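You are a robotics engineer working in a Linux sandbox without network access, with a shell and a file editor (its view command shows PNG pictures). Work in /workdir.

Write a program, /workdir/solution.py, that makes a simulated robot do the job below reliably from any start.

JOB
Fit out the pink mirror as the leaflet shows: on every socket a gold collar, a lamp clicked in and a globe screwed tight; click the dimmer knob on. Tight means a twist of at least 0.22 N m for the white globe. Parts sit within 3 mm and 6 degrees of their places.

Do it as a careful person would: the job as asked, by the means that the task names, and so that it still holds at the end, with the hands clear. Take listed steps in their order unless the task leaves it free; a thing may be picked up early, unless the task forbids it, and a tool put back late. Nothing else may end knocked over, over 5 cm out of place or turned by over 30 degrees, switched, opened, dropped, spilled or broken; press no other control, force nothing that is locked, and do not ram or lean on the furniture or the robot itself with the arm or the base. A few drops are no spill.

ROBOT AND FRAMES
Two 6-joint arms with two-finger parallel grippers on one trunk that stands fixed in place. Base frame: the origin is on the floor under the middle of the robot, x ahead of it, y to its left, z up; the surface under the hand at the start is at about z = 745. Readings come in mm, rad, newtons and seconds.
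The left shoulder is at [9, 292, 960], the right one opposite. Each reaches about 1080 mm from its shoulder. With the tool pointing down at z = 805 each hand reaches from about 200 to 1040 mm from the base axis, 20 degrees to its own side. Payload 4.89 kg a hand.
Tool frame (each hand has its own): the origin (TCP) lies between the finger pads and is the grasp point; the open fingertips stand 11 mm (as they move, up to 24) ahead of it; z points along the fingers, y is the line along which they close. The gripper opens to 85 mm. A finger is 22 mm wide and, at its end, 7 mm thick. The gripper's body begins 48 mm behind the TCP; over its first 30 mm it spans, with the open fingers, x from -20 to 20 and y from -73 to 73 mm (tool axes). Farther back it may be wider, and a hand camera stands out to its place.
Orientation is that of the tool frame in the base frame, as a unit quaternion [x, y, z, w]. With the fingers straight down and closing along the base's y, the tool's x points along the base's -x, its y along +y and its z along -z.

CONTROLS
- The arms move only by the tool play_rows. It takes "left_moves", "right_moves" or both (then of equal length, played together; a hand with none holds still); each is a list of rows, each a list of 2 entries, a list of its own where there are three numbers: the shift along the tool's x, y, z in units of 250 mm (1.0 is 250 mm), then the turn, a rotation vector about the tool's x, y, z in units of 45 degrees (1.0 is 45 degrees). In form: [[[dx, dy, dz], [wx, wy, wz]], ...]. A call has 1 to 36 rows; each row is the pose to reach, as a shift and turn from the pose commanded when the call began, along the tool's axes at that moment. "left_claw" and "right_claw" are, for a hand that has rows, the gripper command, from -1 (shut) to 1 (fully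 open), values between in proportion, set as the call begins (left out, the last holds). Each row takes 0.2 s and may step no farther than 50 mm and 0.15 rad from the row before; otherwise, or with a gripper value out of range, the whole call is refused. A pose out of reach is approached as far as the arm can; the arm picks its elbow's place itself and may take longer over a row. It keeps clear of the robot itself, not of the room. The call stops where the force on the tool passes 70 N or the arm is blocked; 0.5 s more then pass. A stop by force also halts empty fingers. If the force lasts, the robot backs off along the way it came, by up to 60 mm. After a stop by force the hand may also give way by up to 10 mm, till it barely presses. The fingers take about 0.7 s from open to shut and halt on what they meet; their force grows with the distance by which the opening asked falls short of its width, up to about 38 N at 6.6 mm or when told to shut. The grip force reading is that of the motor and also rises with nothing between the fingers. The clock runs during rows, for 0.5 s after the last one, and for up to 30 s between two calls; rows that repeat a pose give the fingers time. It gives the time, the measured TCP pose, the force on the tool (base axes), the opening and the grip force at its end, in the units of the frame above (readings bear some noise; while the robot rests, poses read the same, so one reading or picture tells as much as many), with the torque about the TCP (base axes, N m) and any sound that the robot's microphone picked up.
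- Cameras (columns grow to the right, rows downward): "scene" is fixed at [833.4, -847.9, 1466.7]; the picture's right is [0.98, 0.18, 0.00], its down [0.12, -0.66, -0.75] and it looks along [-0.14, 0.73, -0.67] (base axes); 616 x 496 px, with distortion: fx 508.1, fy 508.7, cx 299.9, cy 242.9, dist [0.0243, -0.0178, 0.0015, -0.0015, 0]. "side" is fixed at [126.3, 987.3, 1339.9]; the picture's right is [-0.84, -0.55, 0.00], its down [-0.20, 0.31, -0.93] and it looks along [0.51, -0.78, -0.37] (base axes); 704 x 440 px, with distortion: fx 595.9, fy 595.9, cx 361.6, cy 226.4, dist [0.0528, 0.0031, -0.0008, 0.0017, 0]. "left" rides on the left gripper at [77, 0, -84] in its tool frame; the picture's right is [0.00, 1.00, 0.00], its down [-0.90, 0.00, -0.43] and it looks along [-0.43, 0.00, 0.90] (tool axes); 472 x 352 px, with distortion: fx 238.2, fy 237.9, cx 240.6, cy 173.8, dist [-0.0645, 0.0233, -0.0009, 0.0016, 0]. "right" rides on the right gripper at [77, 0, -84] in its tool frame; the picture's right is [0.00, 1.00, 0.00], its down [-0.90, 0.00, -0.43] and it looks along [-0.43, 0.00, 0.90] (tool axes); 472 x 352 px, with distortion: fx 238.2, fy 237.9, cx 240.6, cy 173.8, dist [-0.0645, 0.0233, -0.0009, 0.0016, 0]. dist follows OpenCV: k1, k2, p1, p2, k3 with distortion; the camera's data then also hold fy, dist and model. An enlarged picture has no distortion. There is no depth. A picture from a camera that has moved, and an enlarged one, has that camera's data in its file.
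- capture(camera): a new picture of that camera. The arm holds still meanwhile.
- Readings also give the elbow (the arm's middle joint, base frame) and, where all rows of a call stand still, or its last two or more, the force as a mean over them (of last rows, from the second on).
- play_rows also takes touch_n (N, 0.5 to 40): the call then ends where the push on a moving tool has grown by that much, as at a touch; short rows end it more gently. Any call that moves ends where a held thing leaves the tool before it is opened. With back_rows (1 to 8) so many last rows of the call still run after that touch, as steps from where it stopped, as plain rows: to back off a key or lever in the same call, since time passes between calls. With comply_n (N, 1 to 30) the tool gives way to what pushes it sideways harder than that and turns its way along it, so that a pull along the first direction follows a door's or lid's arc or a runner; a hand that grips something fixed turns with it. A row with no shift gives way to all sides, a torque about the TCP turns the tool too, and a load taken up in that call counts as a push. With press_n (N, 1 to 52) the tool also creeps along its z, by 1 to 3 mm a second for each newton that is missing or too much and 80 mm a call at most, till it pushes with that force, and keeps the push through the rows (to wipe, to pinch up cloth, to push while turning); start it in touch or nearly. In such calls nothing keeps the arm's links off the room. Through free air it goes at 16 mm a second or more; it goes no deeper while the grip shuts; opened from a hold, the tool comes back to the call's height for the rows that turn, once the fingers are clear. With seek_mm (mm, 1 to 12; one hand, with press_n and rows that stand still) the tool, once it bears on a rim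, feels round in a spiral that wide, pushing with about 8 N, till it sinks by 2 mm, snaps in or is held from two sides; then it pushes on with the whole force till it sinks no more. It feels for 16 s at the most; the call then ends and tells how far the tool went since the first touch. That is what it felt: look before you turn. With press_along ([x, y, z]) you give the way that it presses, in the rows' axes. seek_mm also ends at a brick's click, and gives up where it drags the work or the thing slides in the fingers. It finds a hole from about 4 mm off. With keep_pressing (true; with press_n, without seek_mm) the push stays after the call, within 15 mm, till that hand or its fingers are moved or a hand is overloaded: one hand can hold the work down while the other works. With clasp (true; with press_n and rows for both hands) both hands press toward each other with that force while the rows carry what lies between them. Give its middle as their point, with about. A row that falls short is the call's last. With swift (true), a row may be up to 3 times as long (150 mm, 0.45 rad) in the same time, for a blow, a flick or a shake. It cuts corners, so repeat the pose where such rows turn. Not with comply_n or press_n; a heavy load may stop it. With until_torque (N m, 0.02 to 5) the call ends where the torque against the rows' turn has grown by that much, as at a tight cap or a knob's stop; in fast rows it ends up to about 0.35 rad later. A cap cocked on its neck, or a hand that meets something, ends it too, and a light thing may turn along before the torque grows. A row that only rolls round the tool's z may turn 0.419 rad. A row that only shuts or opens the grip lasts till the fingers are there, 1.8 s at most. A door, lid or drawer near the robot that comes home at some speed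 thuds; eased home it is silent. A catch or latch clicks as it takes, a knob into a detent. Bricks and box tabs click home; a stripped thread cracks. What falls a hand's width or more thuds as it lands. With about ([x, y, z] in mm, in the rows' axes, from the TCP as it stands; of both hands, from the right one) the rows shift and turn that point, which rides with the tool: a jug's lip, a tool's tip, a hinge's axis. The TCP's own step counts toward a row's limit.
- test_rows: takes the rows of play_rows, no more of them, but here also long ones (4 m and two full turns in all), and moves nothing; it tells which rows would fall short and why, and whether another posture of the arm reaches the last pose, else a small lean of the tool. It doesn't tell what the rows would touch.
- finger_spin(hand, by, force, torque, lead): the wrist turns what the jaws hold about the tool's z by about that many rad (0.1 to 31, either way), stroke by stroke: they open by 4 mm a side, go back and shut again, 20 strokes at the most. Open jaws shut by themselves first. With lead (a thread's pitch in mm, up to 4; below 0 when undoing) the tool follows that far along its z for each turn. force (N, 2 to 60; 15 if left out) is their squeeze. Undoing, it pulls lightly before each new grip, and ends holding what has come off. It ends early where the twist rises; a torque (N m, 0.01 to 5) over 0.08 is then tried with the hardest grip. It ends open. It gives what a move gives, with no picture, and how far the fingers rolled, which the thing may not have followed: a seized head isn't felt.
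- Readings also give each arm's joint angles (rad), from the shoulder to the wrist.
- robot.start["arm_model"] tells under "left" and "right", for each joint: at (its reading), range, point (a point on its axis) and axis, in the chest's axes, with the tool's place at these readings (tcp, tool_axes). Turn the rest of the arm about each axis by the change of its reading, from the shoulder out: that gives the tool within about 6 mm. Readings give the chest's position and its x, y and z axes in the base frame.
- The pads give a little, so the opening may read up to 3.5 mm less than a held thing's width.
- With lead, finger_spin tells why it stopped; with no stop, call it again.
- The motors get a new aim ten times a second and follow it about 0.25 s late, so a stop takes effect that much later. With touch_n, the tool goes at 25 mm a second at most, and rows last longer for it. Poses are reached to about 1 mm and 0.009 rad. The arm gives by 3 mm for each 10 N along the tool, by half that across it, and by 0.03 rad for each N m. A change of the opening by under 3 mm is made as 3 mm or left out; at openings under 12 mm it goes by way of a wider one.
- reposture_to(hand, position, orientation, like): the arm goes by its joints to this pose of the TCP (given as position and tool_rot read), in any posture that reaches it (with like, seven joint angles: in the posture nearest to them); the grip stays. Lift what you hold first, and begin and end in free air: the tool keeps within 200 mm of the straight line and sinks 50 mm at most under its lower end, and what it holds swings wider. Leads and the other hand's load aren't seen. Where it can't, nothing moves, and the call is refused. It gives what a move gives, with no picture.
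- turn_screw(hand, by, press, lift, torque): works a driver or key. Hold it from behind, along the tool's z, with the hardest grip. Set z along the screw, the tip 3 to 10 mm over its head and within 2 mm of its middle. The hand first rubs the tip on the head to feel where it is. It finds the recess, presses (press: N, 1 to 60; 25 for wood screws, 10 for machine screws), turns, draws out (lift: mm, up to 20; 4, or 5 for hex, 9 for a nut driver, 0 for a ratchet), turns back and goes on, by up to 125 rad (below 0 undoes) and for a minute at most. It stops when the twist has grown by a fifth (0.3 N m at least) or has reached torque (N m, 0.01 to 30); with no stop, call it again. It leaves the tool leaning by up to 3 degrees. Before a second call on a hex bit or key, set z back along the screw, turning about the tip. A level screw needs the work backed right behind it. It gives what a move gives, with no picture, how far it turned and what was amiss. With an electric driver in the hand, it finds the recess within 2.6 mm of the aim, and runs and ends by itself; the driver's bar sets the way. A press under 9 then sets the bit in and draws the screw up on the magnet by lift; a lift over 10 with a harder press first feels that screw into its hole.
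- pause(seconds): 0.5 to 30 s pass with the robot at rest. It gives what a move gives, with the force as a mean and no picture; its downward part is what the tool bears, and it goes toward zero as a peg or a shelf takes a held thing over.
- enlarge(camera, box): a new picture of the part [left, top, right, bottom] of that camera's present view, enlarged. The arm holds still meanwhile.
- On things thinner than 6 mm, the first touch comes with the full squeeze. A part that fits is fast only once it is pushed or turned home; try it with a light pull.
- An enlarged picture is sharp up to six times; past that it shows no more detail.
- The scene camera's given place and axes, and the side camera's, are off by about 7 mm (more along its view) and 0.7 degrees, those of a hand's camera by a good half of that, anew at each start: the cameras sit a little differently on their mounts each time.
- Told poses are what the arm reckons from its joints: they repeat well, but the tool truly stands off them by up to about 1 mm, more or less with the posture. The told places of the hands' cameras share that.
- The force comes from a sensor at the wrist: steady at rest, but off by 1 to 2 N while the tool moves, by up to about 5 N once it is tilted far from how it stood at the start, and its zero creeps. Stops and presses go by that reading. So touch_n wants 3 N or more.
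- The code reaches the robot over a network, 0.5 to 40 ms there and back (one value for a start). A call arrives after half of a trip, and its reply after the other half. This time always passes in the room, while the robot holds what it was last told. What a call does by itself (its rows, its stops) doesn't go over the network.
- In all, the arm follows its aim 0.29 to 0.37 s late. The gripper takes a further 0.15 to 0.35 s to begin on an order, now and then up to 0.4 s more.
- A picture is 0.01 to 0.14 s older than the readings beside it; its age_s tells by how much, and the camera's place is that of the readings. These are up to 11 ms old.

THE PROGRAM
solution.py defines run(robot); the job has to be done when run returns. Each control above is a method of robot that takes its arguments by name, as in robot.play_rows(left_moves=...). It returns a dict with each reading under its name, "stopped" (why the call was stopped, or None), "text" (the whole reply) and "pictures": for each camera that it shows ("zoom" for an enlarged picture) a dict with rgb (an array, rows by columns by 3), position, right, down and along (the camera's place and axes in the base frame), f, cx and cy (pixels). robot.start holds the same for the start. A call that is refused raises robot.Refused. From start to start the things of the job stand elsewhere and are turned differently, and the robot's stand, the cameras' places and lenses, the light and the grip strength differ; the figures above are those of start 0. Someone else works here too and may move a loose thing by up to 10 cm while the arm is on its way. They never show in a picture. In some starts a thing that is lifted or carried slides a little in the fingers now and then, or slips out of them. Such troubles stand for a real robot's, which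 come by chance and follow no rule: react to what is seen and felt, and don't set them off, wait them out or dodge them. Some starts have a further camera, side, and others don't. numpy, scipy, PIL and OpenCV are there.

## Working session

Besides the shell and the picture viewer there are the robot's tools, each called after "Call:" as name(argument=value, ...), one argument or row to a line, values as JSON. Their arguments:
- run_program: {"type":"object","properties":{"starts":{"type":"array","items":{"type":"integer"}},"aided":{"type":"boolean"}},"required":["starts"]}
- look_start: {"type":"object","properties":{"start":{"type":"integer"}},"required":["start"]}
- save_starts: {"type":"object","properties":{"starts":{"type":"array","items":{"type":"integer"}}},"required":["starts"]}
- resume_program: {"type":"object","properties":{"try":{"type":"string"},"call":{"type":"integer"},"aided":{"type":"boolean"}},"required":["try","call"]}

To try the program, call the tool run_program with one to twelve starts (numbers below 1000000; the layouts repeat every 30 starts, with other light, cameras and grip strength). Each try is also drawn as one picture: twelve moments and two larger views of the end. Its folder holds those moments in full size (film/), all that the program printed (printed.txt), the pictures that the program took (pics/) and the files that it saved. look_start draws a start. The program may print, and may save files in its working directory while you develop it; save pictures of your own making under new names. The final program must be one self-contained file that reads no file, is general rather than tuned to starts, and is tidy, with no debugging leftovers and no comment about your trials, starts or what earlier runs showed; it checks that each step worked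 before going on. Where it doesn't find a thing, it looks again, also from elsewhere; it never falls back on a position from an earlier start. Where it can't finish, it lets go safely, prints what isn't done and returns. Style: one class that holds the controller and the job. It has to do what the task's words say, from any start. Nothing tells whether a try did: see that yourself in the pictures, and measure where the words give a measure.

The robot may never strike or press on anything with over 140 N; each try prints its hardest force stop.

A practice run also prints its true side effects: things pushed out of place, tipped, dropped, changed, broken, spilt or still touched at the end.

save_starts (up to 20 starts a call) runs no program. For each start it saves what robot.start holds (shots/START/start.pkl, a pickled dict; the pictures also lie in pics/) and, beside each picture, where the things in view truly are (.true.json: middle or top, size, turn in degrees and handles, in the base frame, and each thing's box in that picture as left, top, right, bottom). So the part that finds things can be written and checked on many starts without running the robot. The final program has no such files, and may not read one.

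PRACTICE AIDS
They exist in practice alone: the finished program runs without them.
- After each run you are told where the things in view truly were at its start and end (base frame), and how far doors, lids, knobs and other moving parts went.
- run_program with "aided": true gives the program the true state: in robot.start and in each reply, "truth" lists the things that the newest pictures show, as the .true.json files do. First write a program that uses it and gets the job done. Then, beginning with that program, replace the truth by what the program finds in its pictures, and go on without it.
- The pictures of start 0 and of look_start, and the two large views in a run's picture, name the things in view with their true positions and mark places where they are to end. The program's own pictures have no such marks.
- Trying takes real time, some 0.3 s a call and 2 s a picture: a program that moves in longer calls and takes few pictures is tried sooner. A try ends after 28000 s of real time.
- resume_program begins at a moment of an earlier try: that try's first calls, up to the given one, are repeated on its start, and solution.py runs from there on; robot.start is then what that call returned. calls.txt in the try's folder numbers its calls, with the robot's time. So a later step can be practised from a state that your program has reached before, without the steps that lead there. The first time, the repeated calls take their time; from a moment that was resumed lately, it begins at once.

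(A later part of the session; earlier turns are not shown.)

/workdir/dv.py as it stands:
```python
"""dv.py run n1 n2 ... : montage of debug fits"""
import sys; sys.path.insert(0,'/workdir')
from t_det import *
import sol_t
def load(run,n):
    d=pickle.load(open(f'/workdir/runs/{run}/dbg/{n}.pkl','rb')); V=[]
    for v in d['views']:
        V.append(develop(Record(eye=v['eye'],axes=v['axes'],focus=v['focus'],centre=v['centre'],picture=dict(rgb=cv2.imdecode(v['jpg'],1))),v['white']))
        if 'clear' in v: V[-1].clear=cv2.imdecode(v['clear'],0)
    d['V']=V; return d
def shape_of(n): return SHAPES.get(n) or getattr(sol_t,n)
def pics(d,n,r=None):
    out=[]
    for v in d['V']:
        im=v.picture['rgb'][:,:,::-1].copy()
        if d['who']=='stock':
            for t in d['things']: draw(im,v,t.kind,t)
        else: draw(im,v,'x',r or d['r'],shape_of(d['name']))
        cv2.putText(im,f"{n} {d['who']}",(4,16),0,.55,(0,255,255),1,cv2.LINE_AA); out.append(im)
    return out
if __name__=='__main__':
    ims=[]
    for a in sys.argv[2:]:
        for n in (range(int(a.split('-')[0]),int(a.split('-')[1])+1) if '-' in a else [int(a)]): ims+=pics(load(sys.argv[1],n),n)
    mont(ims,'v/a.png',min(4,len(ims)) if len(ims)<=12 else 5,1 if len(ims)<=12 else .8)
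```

```bash
cd /workdir && sed -n 214,250p runs/041_start166/log.txt | cut -c1-330; python3 dv.py 041_start166 $(sed -n 214,250p runs/041_start166/log.txt | grep -o "FIT[0-9]*" | cut -c4- | tr '\n' ' ') 176
```

```text
  STOCK45 h[613 284 764] 0 q0.65; h[675 284 764] 0 q0.62; h[613 212 764] 0 q0.59; l[675 212 784] 0 q0.56
@t259 r508 pick lamp [674.7 212.2 783.6] tilt 0 right fit cost -0.3 lean 0 open 26 place 1
  #195 t263.6 r6.1 park<travel l n12  p[452.0, 740.6, 959.6] F[-0.2, 0.1, 0.0] T0.02 w84.7/0 q-0.27  
  #196 t269.3 r6.5 travel<pick r n25 claw=-0.38 p[675.5, 211.3, 850.9] F[-0.8, -0.1, 0.3] T0.02 w26.9/0 q-0.13  
  FIT46 pick lamp q0.73 d[-0.9 -1.6 -0. ] tilt0.2
  #198 t272.0 r3.1 feel<pick r n10 touch_n=5 p[673.8, 211.0, 802.9] F[-0.8, 0.1, 0.2] T0.01 w26.9/0 q-0.13  
  #199 t273.3 r3.0 set_grip<close_on r n1 claw=-1.0 p[673.8, 211.1, 802.9] F[-0.6, -0.1, 0.4] T0.01 w13.6/28 q-0.13  
  #200 t274.2 r2.1 pick<pick r n1  p[674.3, 211.2, 848.7] F[-0.8, -0.2, 0.1] T-0.02 w13.6/28 q-0.13  
@t274 r529 held right [ 0.5  0.  37.3] axis [ -0.2  -0.1 -57.3] blade -135
  #201 t277.6 r6.2 travel<show r n13  p[531.0, -27.3, 915.1] F[0.3, -0.6, -0.9] T0.02 w13.6/28 q0.75  
  #202 t282.2 r8.6 show l n20 claw=1.0 p[529.6, 39.4, 927.7] F[-3.2, -0.2, 1.7] T0.32 w84.7/0 q-1.35  
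  FIT47 gauge lamp q0.56 d[ 2.2  0.1 -3.3] tilt1.2
  FIT48 find_blade BLADED_LAMP q0.63 d[ 0.1 -0.2  0. ] tilt1.3
  #205 t285.2 r4.8 gauge_for_fitting<gauge_for_fitting r n10  p[531.8, -27.0, 915.0] F[-0.5, -1.2, -0.2] T-0.08 w13.6/27 q-0.28  
  FIT49 gauge lamp q0.58 d[-1.4 -0.8 -1. ] tilt2.3
  FIT50 find_blade BLADED_LAMP q0.63 d[ 0.1 -0.2 -0.2] tilt0.4
@t285 r552 held right [-2.5 -0.9 39.4] axis [  1.   -0.3 -57.3] blade 135
@t285 r552 install right 1 ck 285.2
  #208 t289.7 r7.4 park<travel l n17  p[451.3, 740.6, 959.7] F[0.3, -0.1, -0.1] T0.0 w84.7/0 q-0.27  
  #209 t291.9 r4.2 travel<hover r n8  p[799.0, -88.9, 909.0] F[-0.7, -0.4, 0.4] T0.0 w13.6/28 q-0.53  
  FIT51 hover SOCKET q0.67 d[-1.8 -2.5  0. ] tilt0.0
  FIT52 gauge lamp q0.55 d[-1.8  0.3 -0. ] tilt0.4
@t292 r565 held right [-1.4  0.6 39.4] axis [  0.6  -0.4 -57.3] blade 135
  #212 t293.7 r3.1 settle<line_up r n5  p[782.8, -106.6, 854.1] F[-0.7, -0.2, 0.6] T0.01 w13.6/28 q-0.55  
  #213 t294.8 r3.0 settle<line_up r n2  p[782.1, -105.9, 853.7] F[-0.9, -0.5, 0.7] T0.0 w13.6/28 q-0.55  
@t295 r571 middle [ 782.5 -104.9  803.6] off [-0.9 -1.3  0. ]
  short 10.7
  #214 t296.3 r3.4 feel<lower r n7 touch_n=5 p[782.2, -105.9, 849.4] F[-0.4, -0.3, -0.2] T-0.02 w13.6/28 q-0.55 row 5 (right) force on the tool changed by as much as  
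  short 6.4
  #215 t314.0 r71.3 press<click_in r n12 press_n=30 seek_mm=4 p[780.8, -105.6, 841.5] F[-0.2, -5.5, 8.5] T-0.03 w13.6/28 q-0.48  ['the right tool went since the first touch: [-1.0, 0.0, -1.5]']
  #216 t314.9 r3.6 press<click_in r n1  p[780.7, -105.5, 841.6] F[1.4, -4.6, 4.7] T-0.02 w13.6/28 q-0.48  
  short -1.4
  #217 t316.6 r5.9 feel<click_in r n8 touch_n=5 p[780.6, -105.5, 842.3] F[0.9, -3.6, 0.9] T-0.02 w13.6/28 q-0.48 row 6 (right) force on the tool changed by as much as  
  #218 t317.9 r2.6 set_grip<let_go r n1 claw=-0.25 p[779.5, -103.8, 842.3] F[-0.7, -0.4, -0.1] T-0.01 w32.5/0 q-0.48  
  #219 t318.9 r1.2 back_off<let_go r n2  p[779.8, -103.1, 886.8] F[-0.6, -0.5, 0.3] T0.0 w32.5/0 q-0.48  
@t319 r659 DONE
@t319 r659 fit_one lamp vacant [0, 2, 3, 4, 5] known 5 ck 318.9
```

View /workdir/v/a.png

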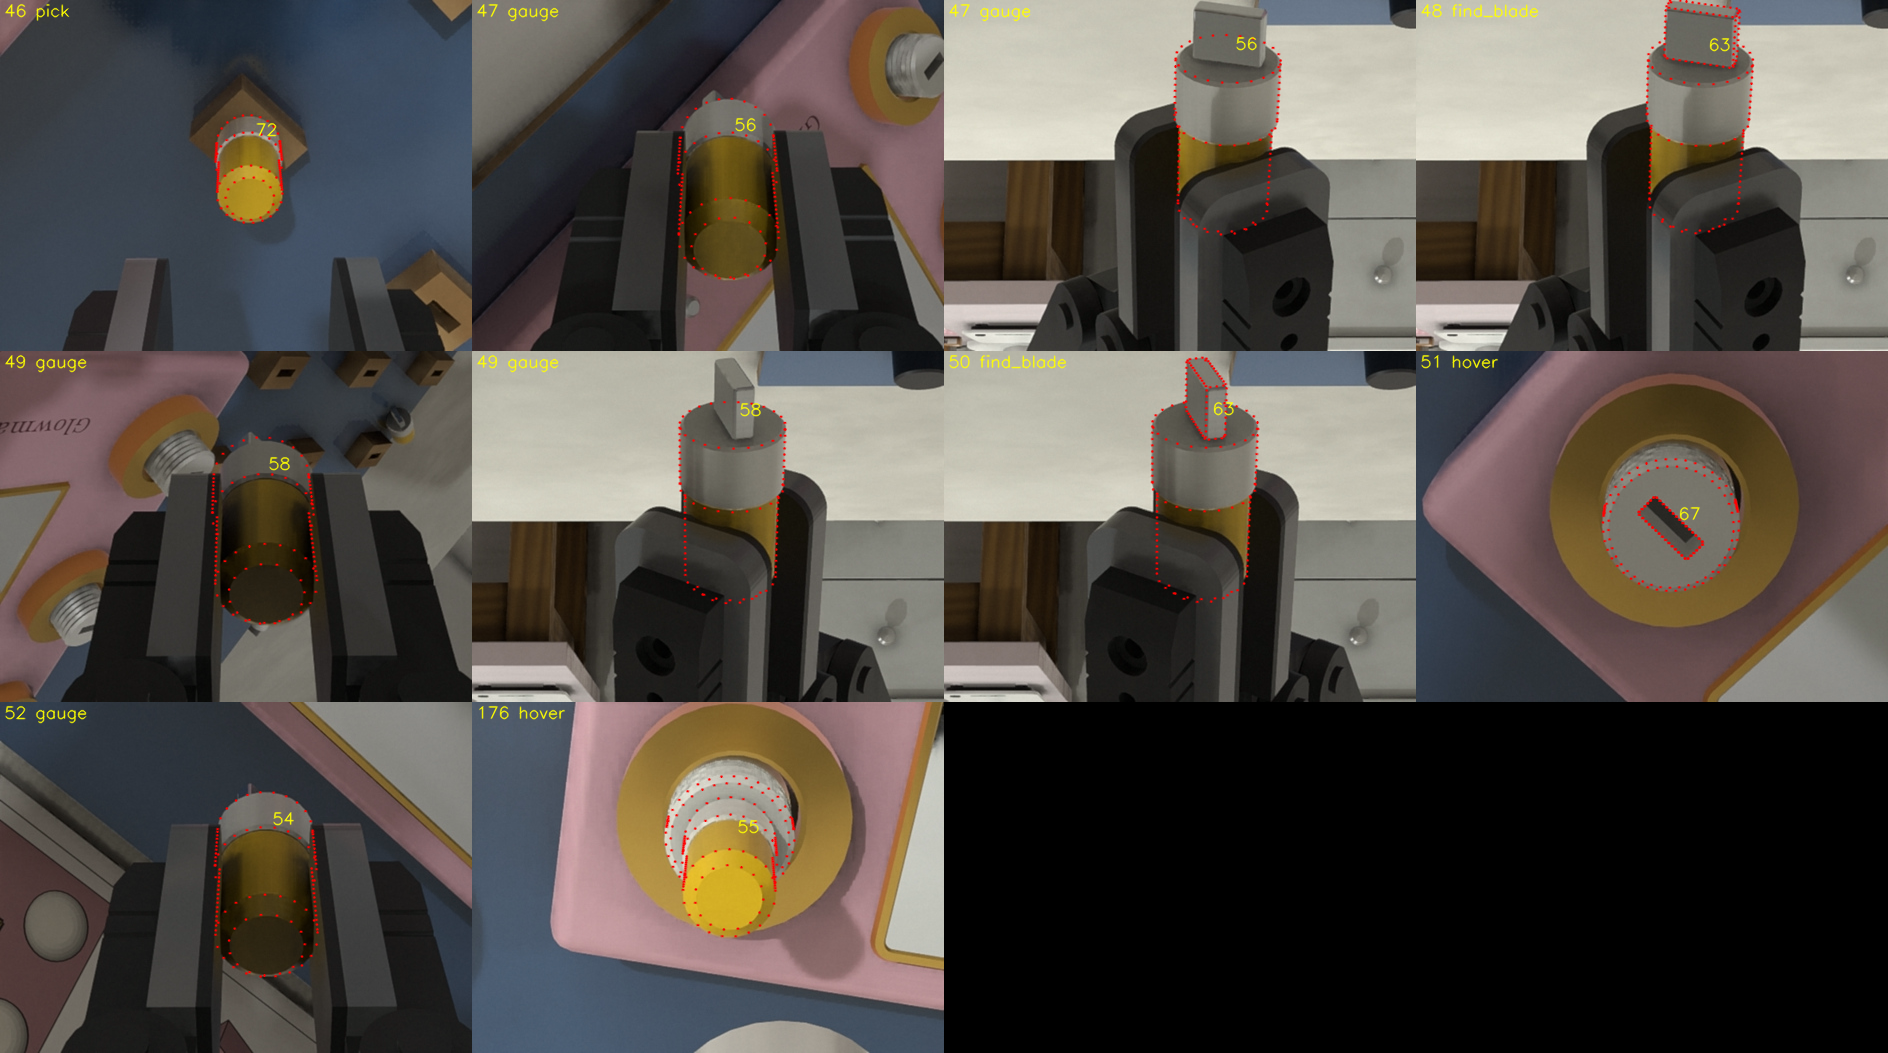

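```bash
cd /workdir; grep -h "feel<click_in" runs/0[2-4]*/log.txt | grep -c row; grep -h "feel<click_in" runs/0[2-4]*/log.txt | wc -l;  grep -h "snap" runs/0[2-4]*/log.txt | awk '{print $4}' | sort | uniq -c; cat t_plan.py; python3 dv.py 041_start166 87 88 167
```

```text
4
12
      1 press
    382 press<click_in
      1 press<press_lamp
"""t_plan.py RUN n : replay a close-up, list grips and the nudge"""
from dv import *
import glob
run,n=sys.argv[1:3]; d=load(run,n)
j=MirrorFitter(Record(start=pickle.load(open('shots/0/start.pkl','rb'))))
for k in('level','mat','mirror','fitted'): setattr(j,k,d[k])
for t in j.take_stock(d['V'],d['centre'],d['half']):
    if t.kind=='holder' or apart(t.core,d['centre'])>30: continue
    print(t.kind,t.core,t.R[:,2].round(2),'q%.2f'%t.quality)
    for g in j.grips(t): print('  ',g.hand,g.use,'%.1f'%g.cost,'open',g.opening,'lean %.0f'%np.degrees(angle(g.R[:,2],-UP)),'tip',g.p+g.R[:,2]*fingertip(g.width),'h %.0f'%((g.p+g.R[:,2]*fingertip(g.width)-t.p)@t.R[:,2]))
    j.travel=lambda h,g,o: (print('   push from',g.p-UP*64.3),j.aim.__setitem__(h,g)); j.feel=lambda h,s,st: print('   feel',s); j.move=j.slide=lambda *a,**k:0
    t0=time.time(); j.nudge(nearer_hand(t.core),t); print(time.time()-t0)
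    print('spots',j.free_spots(t.core)[:3])
```

View /workdir/v/a.png

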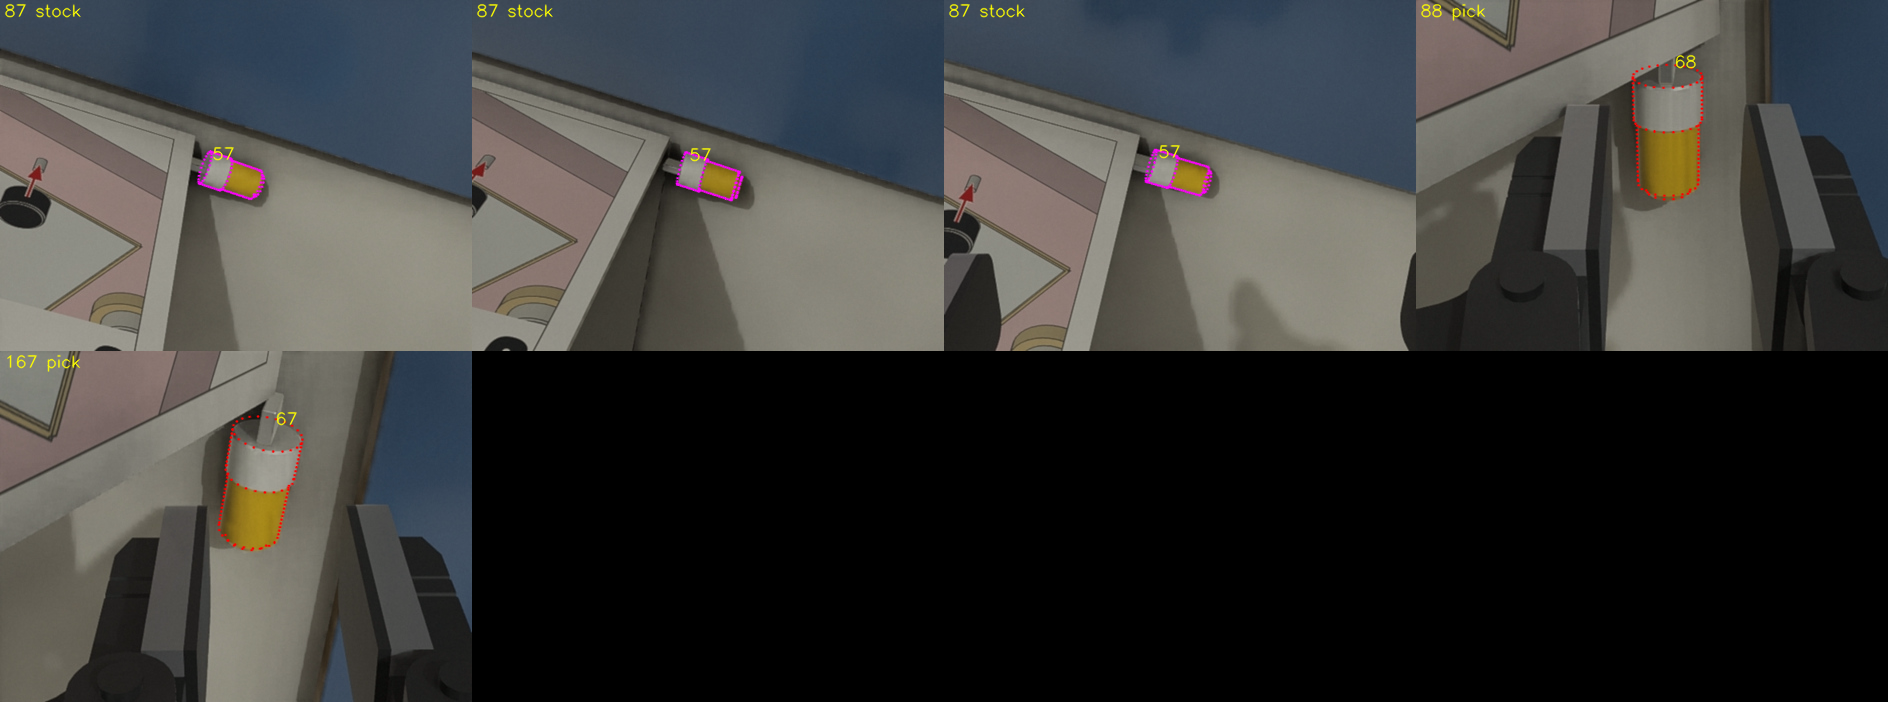

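```bash
cd /workdir && ls && wc -l src/*.py
```

```text
__pycache__
base_explore.py
build.py
chk.sh
dv.py
ed.py
fix0_left.npy
fix0_right.npy
gb.pkl
lg.sh
mont.py
pics
runs
shots
sm.sh
solution.py
src
src_bak_024
src_bak_038
src_bak_040
st.py
start0
t_all.py
t_cal.py
t_det.py
t_det0.py
t_knob.py
t_mir.py
t_mir2.py
t_mock.py
t_neck.py
t_neck2.py
t_park.py
t_pick.py
t_plan.py
t_raised.py
t_shaft.py
t_show.py
t_slid.py
t_slid2.py
t_snap.py
t_stock.py
t_tint.py
tr.py
v
x_base.py
x_cal.py
x_exp.py
x_m1.py
x_vis.py
  566 src/a_head.py
  515 src/b_job.py
  678 src/b_work.py
    4 src/c_run.py
   24 src/d_a.py
    2 src/d_full.py
   20 src/d_hard.py
   18 src/d_survey.py
    5 src/d_x.py
   93 src/dev.py
 1925 total
```

```bash
cd /workdir && cat src/b_work.py | sed -n 1,420p
```

```text
    # ------------------------------------------------------------ planning

    def relief(self, thing, half=130):
        """A function that tells how high all else stands within a margin of points near a thing."""
        ground = thing.core + square(half, 2 * half + 1)
        heights = self.floor(ground).astype(np.float32)
        # A light knock pops a fitted lamp out, so those are given a wide berth.
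        clouds = self.fixtures() + [self.post(place).p + STUMP + UP * (LAMP_HEIGHT + 3)
                                    for place in self.fitted["lamp"]]
        for other in self.things:
            if other is not thing:
                clouds.append(placed(other, SKINS[other.kind]))
                if other.kind == "lamp" and other.R[2, 2] > 0.9:
                    clouds.append(other.p + 1.3 * STUMP)  # the holder that it stands in
        cloud = np.vstack(clouds)
        cells = np.rint(cloud[:, :2] - ground[0, 0, :2]).astype(int)
        keep = ((cells >= 0) & (cells <= 2 * half)).all(1)
        np.maximum.at(heights, tuple(cells[keep].T), cloud[keep, 2])

        def height(points, margin):
            disc = cv2.getStructuringElement(cv2.MORPH_ELLIPSE, (2 * margin + 1,) * 2)
            under = np.clip(np.rint(points[..., :2] - ground[0, 0, :2]).astype(int), 0, 2 * half)
            return cv2.dilate(heights, disc)[under[..., 0], under[..., 1]]

        return height

    def grips(self, thing):
        """Each hand's best grip on a thing for each use, weighed by how near it comes to others."""
        grips, height = ways_to_grip(thing.kind, thing.R[:, 2]), self.relief(thing)
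        points = np.array([thing.p + grip.offset + hand_outline(grip.width, grip.opening) @ grip.R.T
                           for grip in grips])
        costs = np.array([grip.cost for grip in grips])
        for margin, penalty in ((-8, 200), (-2, CLASH + 1), (2, 4), (7, 4)):
            costs += penalty * self.in_leaflet(points, margin).any(1)
        for margin, air, penalty, rate in ((1, 0.6, CLASH + 1, 5), (2, 0.9, 4, 0),
                                           (4, 0.9, 1.5, 0)):
            depth = (height(points, margin) + air - points[..., 2]).max(1)
            costs += (depth > 0) * (penalty + rate * depth)
        return [grip for hand in HANDS for grip in self.within_reach(hand, thing, grips, costs)]

    def within_reach(self, hand, thing, grips, costs):
        """Of these grips on a thing, the cheapest for each use that the hand can get to."""
        outward, best, too_far = self.outward(hand, thing.core), {}, set()
        if apart(thing.core, self.foot(OTHER[hand])) < ELBOW_ROOM or not any(
                self.reaches(hand, thing.core + UP * 60, frame(lean * outward - UP, -outward))
                for lean in (0, 0.7)):
            return []
        costs = costs + 0.3 * np.array([grip.R[:, 0] @ outward for grip in grips])
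        for index in np.argsort(costs):
            grip = grips[index]
            if costs[index] > 150 or len(best) == 2:
                break
            if grip.use not in best and grip.R.tobytes() not in too_far:
                p, way = thing.p + grip.offset, grip.R[:, 2] if grip.use == "fit" else -UP
                if self.reaches(hand, p - way * 50, grip.R):
                    best[grip.use] = altered(grip, hand=hand, thing=thing, p=p, way=way,
                                             cost=costs[index])
                else:
                    too_far.add(grip.R.tobytes())
        return list(best.values())

    def serves(self, hand, place):
        """Whether this hand can work upright on a place of the mirror."""
        above = at_height(self.post(place).p, self.level + CLEAR["globe"] + 43)
        return self.reaches(hand, above, self.downward(hand, above))

    def choose(self, things, places):
        """The best grip on any of these things, with the place that its part is to go to.

        Its place is None if the part must first be set down elsewhere.
        """
        served = {hand: [place for place in places if self.serves(hand, place)] for hand in HANDS}
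        options = [grip for thing in things for grip in self.grips(thing)]
        if not options:
            for thing in things:
                thing.failures += 2
            raise RuntimeError(f"no {things[0].kind} can be reached")
        for grip in options:
            grip.fitter = OTHER[grip.hand] if grip.use == "pass" else grip.hand
            grip.place = None
            if grip.use != "shift" and served[grip.fitter]:
                grip.place = max(served[grip.fitter], key=lambda place: (
                    place not in served[OTHER[grip.fitter]], self.post(place).p[0]))

        def cost(grip):
            thing = grip.thing
            if grip.place is None:
                detour = 20 + 20 * (thing.kind == "lamp" and grip.use == "fit")
            else:
                rivals = sum(other.fitter == grip.fitter and other.place is not None
                             for other in options)
                detour = 0.7 * rivals - 4 * (grip.place not in served[OTHER[grip.fitter]])
            # What lies on the mirror goes first, as does a part that fitted ones would hem in.
            urgent = within(thing.core, self.mirror, 60 * (thing.kind in ("lamp", "globe")))
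            return (grip.cost + detour + 12 * thing.failures + 100 * max(0, 0.45 - thing.quality)
                    - 40 * urgent)

        return min(options, key=cost)

    def free_spots(self, near):
        """Level, open spots that both hands reach, the handiest first."""
        grid = lattice(np.arange(-self.mat.half[0] - 100, 60, 10), np.arange(-400, 401, 10))
        spots = placed(self.mat, grid.reshape(-1, 3))
        spots[:, 2] = self.floor(spots, 48)
        good = (spots[:, 2] == self.floor(spots, -32)) & ~within(spots, self.mirror, 60)
        for hand in HANDS:
            distance = apart(spots, self.foot(hand))
            good &= (distance > ELBOW_ROOM + 20) & (distance < 860)
        room = np.min([apart(spots, thing.core) - RADIUS[thing.kind] for thing in self.things]
                      + [np.full(len(spots), 60.0)], 0)
        cost = apart(spots, near) + 8 * (self.level - spots[:, 2]) + 30 * (60 - room)
        return spots[good][np.argsort(cost[good])]

    # ------------------------------------------------------------ picking up and setting down

    def part(self, hand):
        """The pose of the part in this hand."""
        return compose(self.pose(hand), self.held[hand])

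    def tool_for(self, hand, origin, R):
        """The pose of the tool, turned like R, that has the held part's origin at this point."""
        return Record(p=origin - R @ self.held[hand].p, R=R)

    def close_on(self, hand, kind, pose, width):
        """Shut the fingers on a part that has this pose and should be this wide."""
        self.set_grip(hand, 0)
        if abs(self.width(hand) - width) > 4:
            raise RuntimeError(f"the {hand} hand did not get the {kind}")
        part = relative(self.pose(hand), pose)
        self.held[hand] = altered(part, kind=kind, width=self.width(hand))

    def check_hold(self, hand):
        if abs(self.width(hand) - self.held[hand].width) > 4.5:
            raise RuntimeError(f"the {self.held[hand].kind} is no longer properly held")

    def back_off(self, hand, back=45.0):
        tool = self.aim[hand] = self.pose(hand)
        self.move(hand, self.nearest(hand, tool.p - tool.R[:, 2] * back, tool.R), rest=1)

    def let_go(self, hand, back=45.0):
        """Open a little and back off along the fingers."""
        self.held[hand] = None
        self.set_grip(hand, max(self.width(hand) + 13, 32))
        self.back_off(hand, back)

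    def pick(self, grip):
        """Look once more from just over a part, feel down to it, grip it and lift it."""
        hand, thing, shape = grip.hand, grip.thing, UNTINTED[grip.thing.kind]
        self.travel(hand, shifted(grip, -grip.way * 48), grip.opening, rest=2)
        views = [self.look(hand, thing.core, 50)]
        seen = fit(shape, views, *scatter(thing, square(2, 3)), (2, 1, 0.6),
                   (0.02, 0.02, 30, 3000, 3000, 300))
        shift = (core_of(seen, shape) - thing.core) * [1, 1, 0]
        if seen.quality < 0.25 or closure(shape, views, seen) < 0.3 or np.linalg.norm(shift) > 4:
            raise RuntimeError(f"the {thing.kind} is not where it was")
        if self.feel(hand, grip.p + shift):
            if np.linalg.norm(self.pose(hand).p - grip.p - shift) > 2.5:
                raise RuntimeError(f"the fingers met something beside the {thing.kind}")
            self.slide(hand, -grip.way * 0.6)
        self.close_on(hand, thing.kind, shifted(thing, shift), grip.width)
        part = self.held[hand]
        middle = np.clip((relative(self.pose(hand), grip).p - part.p) @ part.R[:, 2], 0, shape.core)
        part.p[1] = -part.R[1, 2] * (shape.core if shape.ball else middle)  # the pads centre it
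        self.things = [other for other in self.things if other is not thing]
        self.move(hand, shifted(self.aim[hand], UP * 45))
        self.check_hold(hand)

    def pushes(self, hand, thing, by):
        """The ways in which shut fingers can push a thing this far, with what each costs."""
        height, body = self.relief(thing), placed(thing, SKINS[thing.kind][::5])
        outward = self.outward(hand, thing.core)
        for way in heading(turns(24)):
            side = np.cross(UP, way)
            R = frame(-UP, side if side @ outward < 0 else -side)
            path = np.outer(np.linspace(0, by + 4, 8), way)[:, None]
            ahead = (body - thing.core)[np.abs((body - thing.core) @ side) < 12] @ way
            start = thing.core + way * (ahead.min() - 11.5)
            fingers = start + path + hand_outline(0, 0) @ R.T
            start[2] += (height(fingers, 2) + 0.8 - fingers[..., 2]).max()
            bite = body[:, 2].max() - start[2] + fingertip(0)
            if (bite > 3 and (height(body + path[2:], 1) < body[:, 2] + 3).all()
                    and not self.in_leaflet(fingers, 1).any()
                    and self.reaches(hand, start + UP * 40, R)):
                around = thing.core + way * by + circle(RADIUS[thing.kind] + 20, 0, 24)
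                crowding = np.mean(height(around, 4) > body[:, 2].min() + 4)
                yield Record(p=start, R=R, way=way, cost=20 * crowding - min(bite, 8)
                             + 0.5 * abs(way @ thing.R[:, 2]) + max(0, way @ outward))

    def nudge(self, hand, thing, by=25.0):
        """Push a hemmed-in part toward open ground, and tell whether an untried way was left."""
        tried = [way for start, way in self.nudges if apart(start, thing.core) < 8]
        pushes = [push for push in self.pushes(hand, thing, by)
                  if all(push.way @ way < 0.85 for way in tried)]
        if not pushes:
            return False
        push = min(pushes, key=lambda push: push.cost)
        self.nudges.append((thing.core, push.way))
        self.travel(hand, shifted(push, UP * 40), 0)
        if self.feel(hand, push.p):
            self.slide(hand, UP)
        self.slide(hand, push.way * (by + 4), 4, touch_n=15)
        self.move(hand, shifted(self.aim[hand], UP * 45 - push.way * 2))
        thing.p, thing.core, thing.failures = thing.p + push.way * by, thing.core + push.way * by, 0
        return True

    def set_down(self, hand):
        """Lay the held part on a free spot, the way that it would rest."""
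        part, spots = self.held[hand], self.free_spots(self.pose(hand).p)
        shape, width = SHAPES[part.kind], round(part.width)
        body = np.vstack([placed(part, SKINS[part.kind]), hand_outline(width, width)])
        for _ in range(3):
            if not len(spots):
                break
            place, R = spots[0], self.downward(hand, spots[0])
            axis = R @ part.R[:, 2]
            lying = unit(axis * [1, 1, 0]) + UP * (0.14 if shape.ball else 0)
            turn = swing(axis, UP if axis[2] > 0.7 else lying)
            R = rot(turn / max(1, np.linalg.norm(turn) / 0.65)) @ R
            goal = at_height(place - R @ core_of(part, shape), place[2] - (body @ R[2]).min())
            self.travel(hand, Record(p=goal + UP * 45, R=R))
            if self.feel(hand, goal - UP * 25, 2.5) and self.pose(hand).p[2] < goal[2] + 7:
                laid = self.part(hand)
                self.things.append(altered(laid, kind=part.kind, core=core_of(laid, shape),
                                           quality=0.6, failures=0))
                self.slide(hand, UP * 0.5)
                self.let_go(hand)
                return
            spots = spots[apart(spots, place) > 70]
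        raise RuntimeError(f"there is no free spot for the {part.kind}")

    # ------------------------------------------------------------ parts in the hand

    def look_at_held(self, camera, hand):
        kind = self.held[hand].kind
        middle = placed(self.part(hand), UP * (SHAPES[kind].core - 5))
        return self.look(camera, middle, 1.2 * RADIUS[kind] + 24)

    def update_held(self, hand, seen):
        if seen.quality < 0.25:
            raise RuntimeError(f"the {self.held[hand].kind} is not seen in the {hand} hand")
        vars(self.held[hand]).update(vars(relative(self.pose(hand), seen)))

    def gauge(self, hand):
        """Measure the part in a hand with both cameras, and return the other camera's view.

        The two arms reckon a little differently, so that view is shifted until both agree. Of a
        globe, the ball is found first and then its neck, which may point anywhere.
        """
        kind, part, axes = self.held[hand].kind, self.part(hand), self.pose(hand).R.T
        shape = BALL if kind == "globe" else UNTINTED[kind]
        own, other = (self.look_at_held(camera, hand) for camera in (hand, OTHER[hand]))
        across = unit(np.cross(own.eye - part.p, other.eye - part.p))
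        others = [altered(other, eye=other.eye + across * slip) for slip in range(-3, 4)]
        tried = scatter(part, square(4, 3)[..., :2] @ axes[::2],
                        np.outer([0, 0.25, -0.25], axes[1]), shape.core)
        seen, other = max(((fit(shape, [own, view], *tried, (3.5, 2, 1, 0.5)), view)
                           for view in others), key=lambda each: each[0].quality)
        if kind == "globe":
            shift = core_of(seen, shape) - core_of(part, shape)
            fans = [scatter(part, shift, square(*fan).reshape(-1, 3) @ part.R.T, shape.core)
                    for fan in ((0.28, 5), (1.1, 17))]
            slightly, widely = (fit(UNTINTED[kind], [own, other], *fan, (3, 2, 2, 2))
                                for fan in fans)
            seen = widely if widely.quality > slightly.quality + 0.05 else slightly
        self.update_held(hand, seen)
        return other

    def find_blade(self, hand, view):
        """Measure which way a held lamp's blade faces, and return the roll that shows it end on."""
        lamp, R = self.part(hand), self.pose(hand).R
        tried = scatter(lamp, np.zeros(3), np.outer(turns(18) / 2, lamp.R[:, 2]))
        blade = fit(BLADED_LAMP, [view], *tried, (1.2, 0.7, 0.4, 0.4), (0.3, 0.3, 0.3, 30, 30, 30))
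        self.held[hand].R = R.T @ frame(lamp.R[:, 2], blade.R[:, 0])
        return wrapped(bearing((view.eye - blade.p) @ R) - bearing(blade.R[:, 0] @ R), np.pi)

    def gauge_for_fitting(self, hand):
        """Measure a part that is held along its axis.

        A lamp is rolled until its blade shows nearly end on. The cameras then face each other and
        judge depth badly, so that second look serves for the blade alone.
        """
        view, tool, part = self.gauge(hand), self.aim[hand], self.held[hand]
        slant = self.find_blade(hand, view) if part.kind == "lamp" else 0.0
        if abs(slant) > 0.5:
            origin, axis = part.p, part.R[:, 2]
            way = -np.sign(tool.R[2, 1])  # this takes the camera away from the other hand
            roll = spin(way * (way * slant % np.pi - 0.3))
            self.move(hand, Record(p=tool.p, R=tool.R @ roll), rest=2)
            self.find_blade(hand, self.gauge(hand))
            part.p, part.R = origin, frame(axis, part.R[:, 0])

    def has_slid(self, hand):
        """Measure the part with the hand's own camera, and tell whether it moved in the fingers.

        One view is a weak judge of tilt, so of two good fits the straighter one is preferred.
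        """
        kind, part, axes = self.held[hand].kind, self.part(hand), self.pose(hand).R.T
        shape, views = UNTINTED[kind], [self.look_at_held(hand, hand)]
        tilts, drops = ([0], [0]) if kind in ("lamp", "globe") else (np.arange(-4, 5) / 10, [0, 4])
        shifts = lattice([0, 3, -3], drops)[..., :2] @ axes[::2]
        hold = (0.02, 0.02, 10 if kind == "lamp" else 0.02, 200, 200, 1e6)
        seen = max((fit(shape, views, *scatter(part, shifts, [tilt * axes[1]], shape.core),
                        (3.5, 2, 1, 0.5), hold) for tilt in tilts),
                   key=lambda each: each.quality - 0.25 * angle(each.R[:, 2], -axes[2]))
        self.update_held(hand, seen)
        return (np.linalg.norm(axes[::2] @ (seen.p - part.p)) > (5 if kind == "globe" else 2.6)
                or angle(seen.R[:, 2], part.R[:, 2]) > 0.07)

    def meeting(self, side_hand, spread):
        """Where the hands meet, and the two directions, this far apart, in which they point."""
        point = np.array([max(420, self.mirror.p[0] - 175), 0, self.level + 135])
        lean = SIDE[side_hand] * spread / 2
        return point, *(np.array([0, way * np.sin(lean), -np.cos(lean)]) for way in (-1, 1))

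    def show(self, hand):
        """Hold a part that is gripped along its axis up to the other hand's camera."""
        viewer = OTHER[hand]
        point, toward, across = self.meeting(viewer, np.pi / 2)
        self.travel(hand, self.tool_for(hand, point, frame(across, BACK) @ spin(self.variation())))
        viewpoint = Record(p=point - toward * 55, R=frame(toward, across))
        self.move(viewer, *self.route(viewer, viewpoint), opening=85, rest=3)
        self.check_hold(hand)
        self.gauge_for_fitting(hand)

    def hand_over(self, giver):
        """Let the other hand take the part from its top, along its axis."""
        taker, part = OTHER[giver], self.held[giver]
        width, depth, opening = {"lamp": (13.5, 37.3, 30), "globe": (44, 40, 62),
                                 "knob": (25, 33, 40)}[part.kind]
        point, toward, across = self.meeting(giver, angle(UP, -part.R[:, 2]))
        offered = frame(toward, across) @ frame(UP, -part.R[:, 2]).T
        self.travel(giver, self.tool_for(giver, point, offered))
        self.check_hold(giver)
        standby = Record(p=point - across * (depth + 55), R=frame(across, BACK))
        self.move(taker, *self.route(taker, standby), opening=opening, rest=3)
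        self.check_hold(giver)
        self.gauge(giver)
        if part.kind != "globe":  # the taker's fingertips must stop short of the giver's
            corners = np.array([(x, 0, z) for x in (-11, 11)
                                for z in (fingertip(part.width), part.p[2] - 22)])
            depth = max(depth, ((corners - part.p) @ part.R[:, 2]).max() + 1.5 + fingertip(width))
        seen = self.part(giver)
        if (not 1.3 < angle(UP, -part.R[:, 2]) < 2.3 or depth > 44
                or angle(-seen.R[:, 2], across) > 0.45):
            raise RuntimeError(f"the {part.kind} lies badly in the {giver} hand")
        grasp = Record(p=placed(seen, UP * depth), R=frame(-seen.R[:, 2], BACK))
        self.settle(taker, grasp, touch_n=8)
        self.close_on(taker, part.kind, seen, width)
        self.held[giver] = None
        self.set_grip(giver, part.width + 20)
        self.move(giver, shifted(self.aim[giver], -toward * (45 if part.kind == "globe" else 30)),
                  opening=85, rest=2)
        self.check_hold(taker)
        self.gauge_for_fitting(taker)

    # ------------------------------------------------------------ fitting

    def upright(self, hand, R):
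        """The turn of the tool next to R with the held part upright and a blade along its slot."""
        part = self.held[hand]
        R = rot(swing(R @ part.R[:, 2], UP)) @ R
        if part.kind == "lamp":
            R = spin(wrapped(bearing(self.mirror.R[:, 1]) - bearing(R @ part.R[:, 0]), np.pi)) @ R
        return R

    def hover(self, hand, place, shape, rise=0.0):
        """Go over a place and return the middle of the shape that stands this high over its top."""
        for _ in range(2):
            post = shifted(self.post(place), UP * rise)
            R = self.downward(hand, post.p, 1.3 * (shape is LAMP_ON_SOCKET) + self.variation())
            if self.held[hand]:
                R = frame(-UP, self.upright(hand, R)[:, 0])
            above = at_height(post.p, self.level + TRAVEL) - R[:, 0] * 20
            self.travel(hand, self.nearest(hand, above, R), rest=2)
            view = self.look(hand, core_of(post, shape), 36)
            seen = fit(shape, [view], *scatter(post, square(4, 5)), (1.5, 0.8, 0.4), FLAT)
            if seen.quality > 0.3 and apart(seen.p, post.p) < 7:
                self.mirror.p = self.mirror.p + (seen.p - post.p) * [0.5, 0.5, 0]
                return seen.p
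            self.relocate_mirror(hand)
            if not self.serves(hand, place):
                break
        raise RuntimeError("the place on the mirror was not found")

    def line_up(self, hand, place):
        """Bring the held part upright to just over its place, and return the middle of that."""
        part = self.held[hand]
        target = {"globe": LAMP_ON_SOCKET, "knob": SHAFT}.get(part.kind, SOCKET)
        for last in (False, False, True):
            middle = self.hover(hand, place, target)
            self.check_hold(hand)
            if not self.has_slid(hand) or part.kind in ("collar", "knob") or last:
                break
            self.show(hand)
        sunk = part.kind == "knob" and part.p[2] < fingertip(part.width) + 1
        if sunk or angle(part.R[:, 2], -UP) > 0.45:
            raise RuntimeError(f"the {part.kind} has shifted too far in the fingers")
        R = self.upright(hand, self.aim[hand].R)
        goal = self.tool_for(hand, at_height(middle, self.level + CLEAR[part.kind]), R)
        self.settle(hand, self.nearest(hand, goal.p + UP * 8, R), goal)
        return middle

    def short_of_home(self, hand):
        return self.part(hand).p[2] - self.level - HOME[self.held[hand].kind]

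    def lower(self, hand, step):
        """Let the held part down until it touches, and return how far it is then from home."""
        self.feel(hand, self.pose(hand).p - UP * (self.short_of_home(hand) + 3), step)
        return self.short_of_home(hand)

    def press(self, hand, force, **options):
        """Push the held part straight down, ease off again, and tell whether it clicked."""
        R = self.aim[hand].R
        reply = self.play(hand, [self.aim[hand]] * 12, press_n=force,
                          press_along=(-UP @ R).tolist(), **options)
        give = max(0, reply[hand + "_wrist_force"][2]) / 4.0
        self.aim[hand] = Record(p=self.pose(hand).p - UP * give, R=R)
        self.slide(hand, UP * give)
        return heard(reply, "snap", "click")
```

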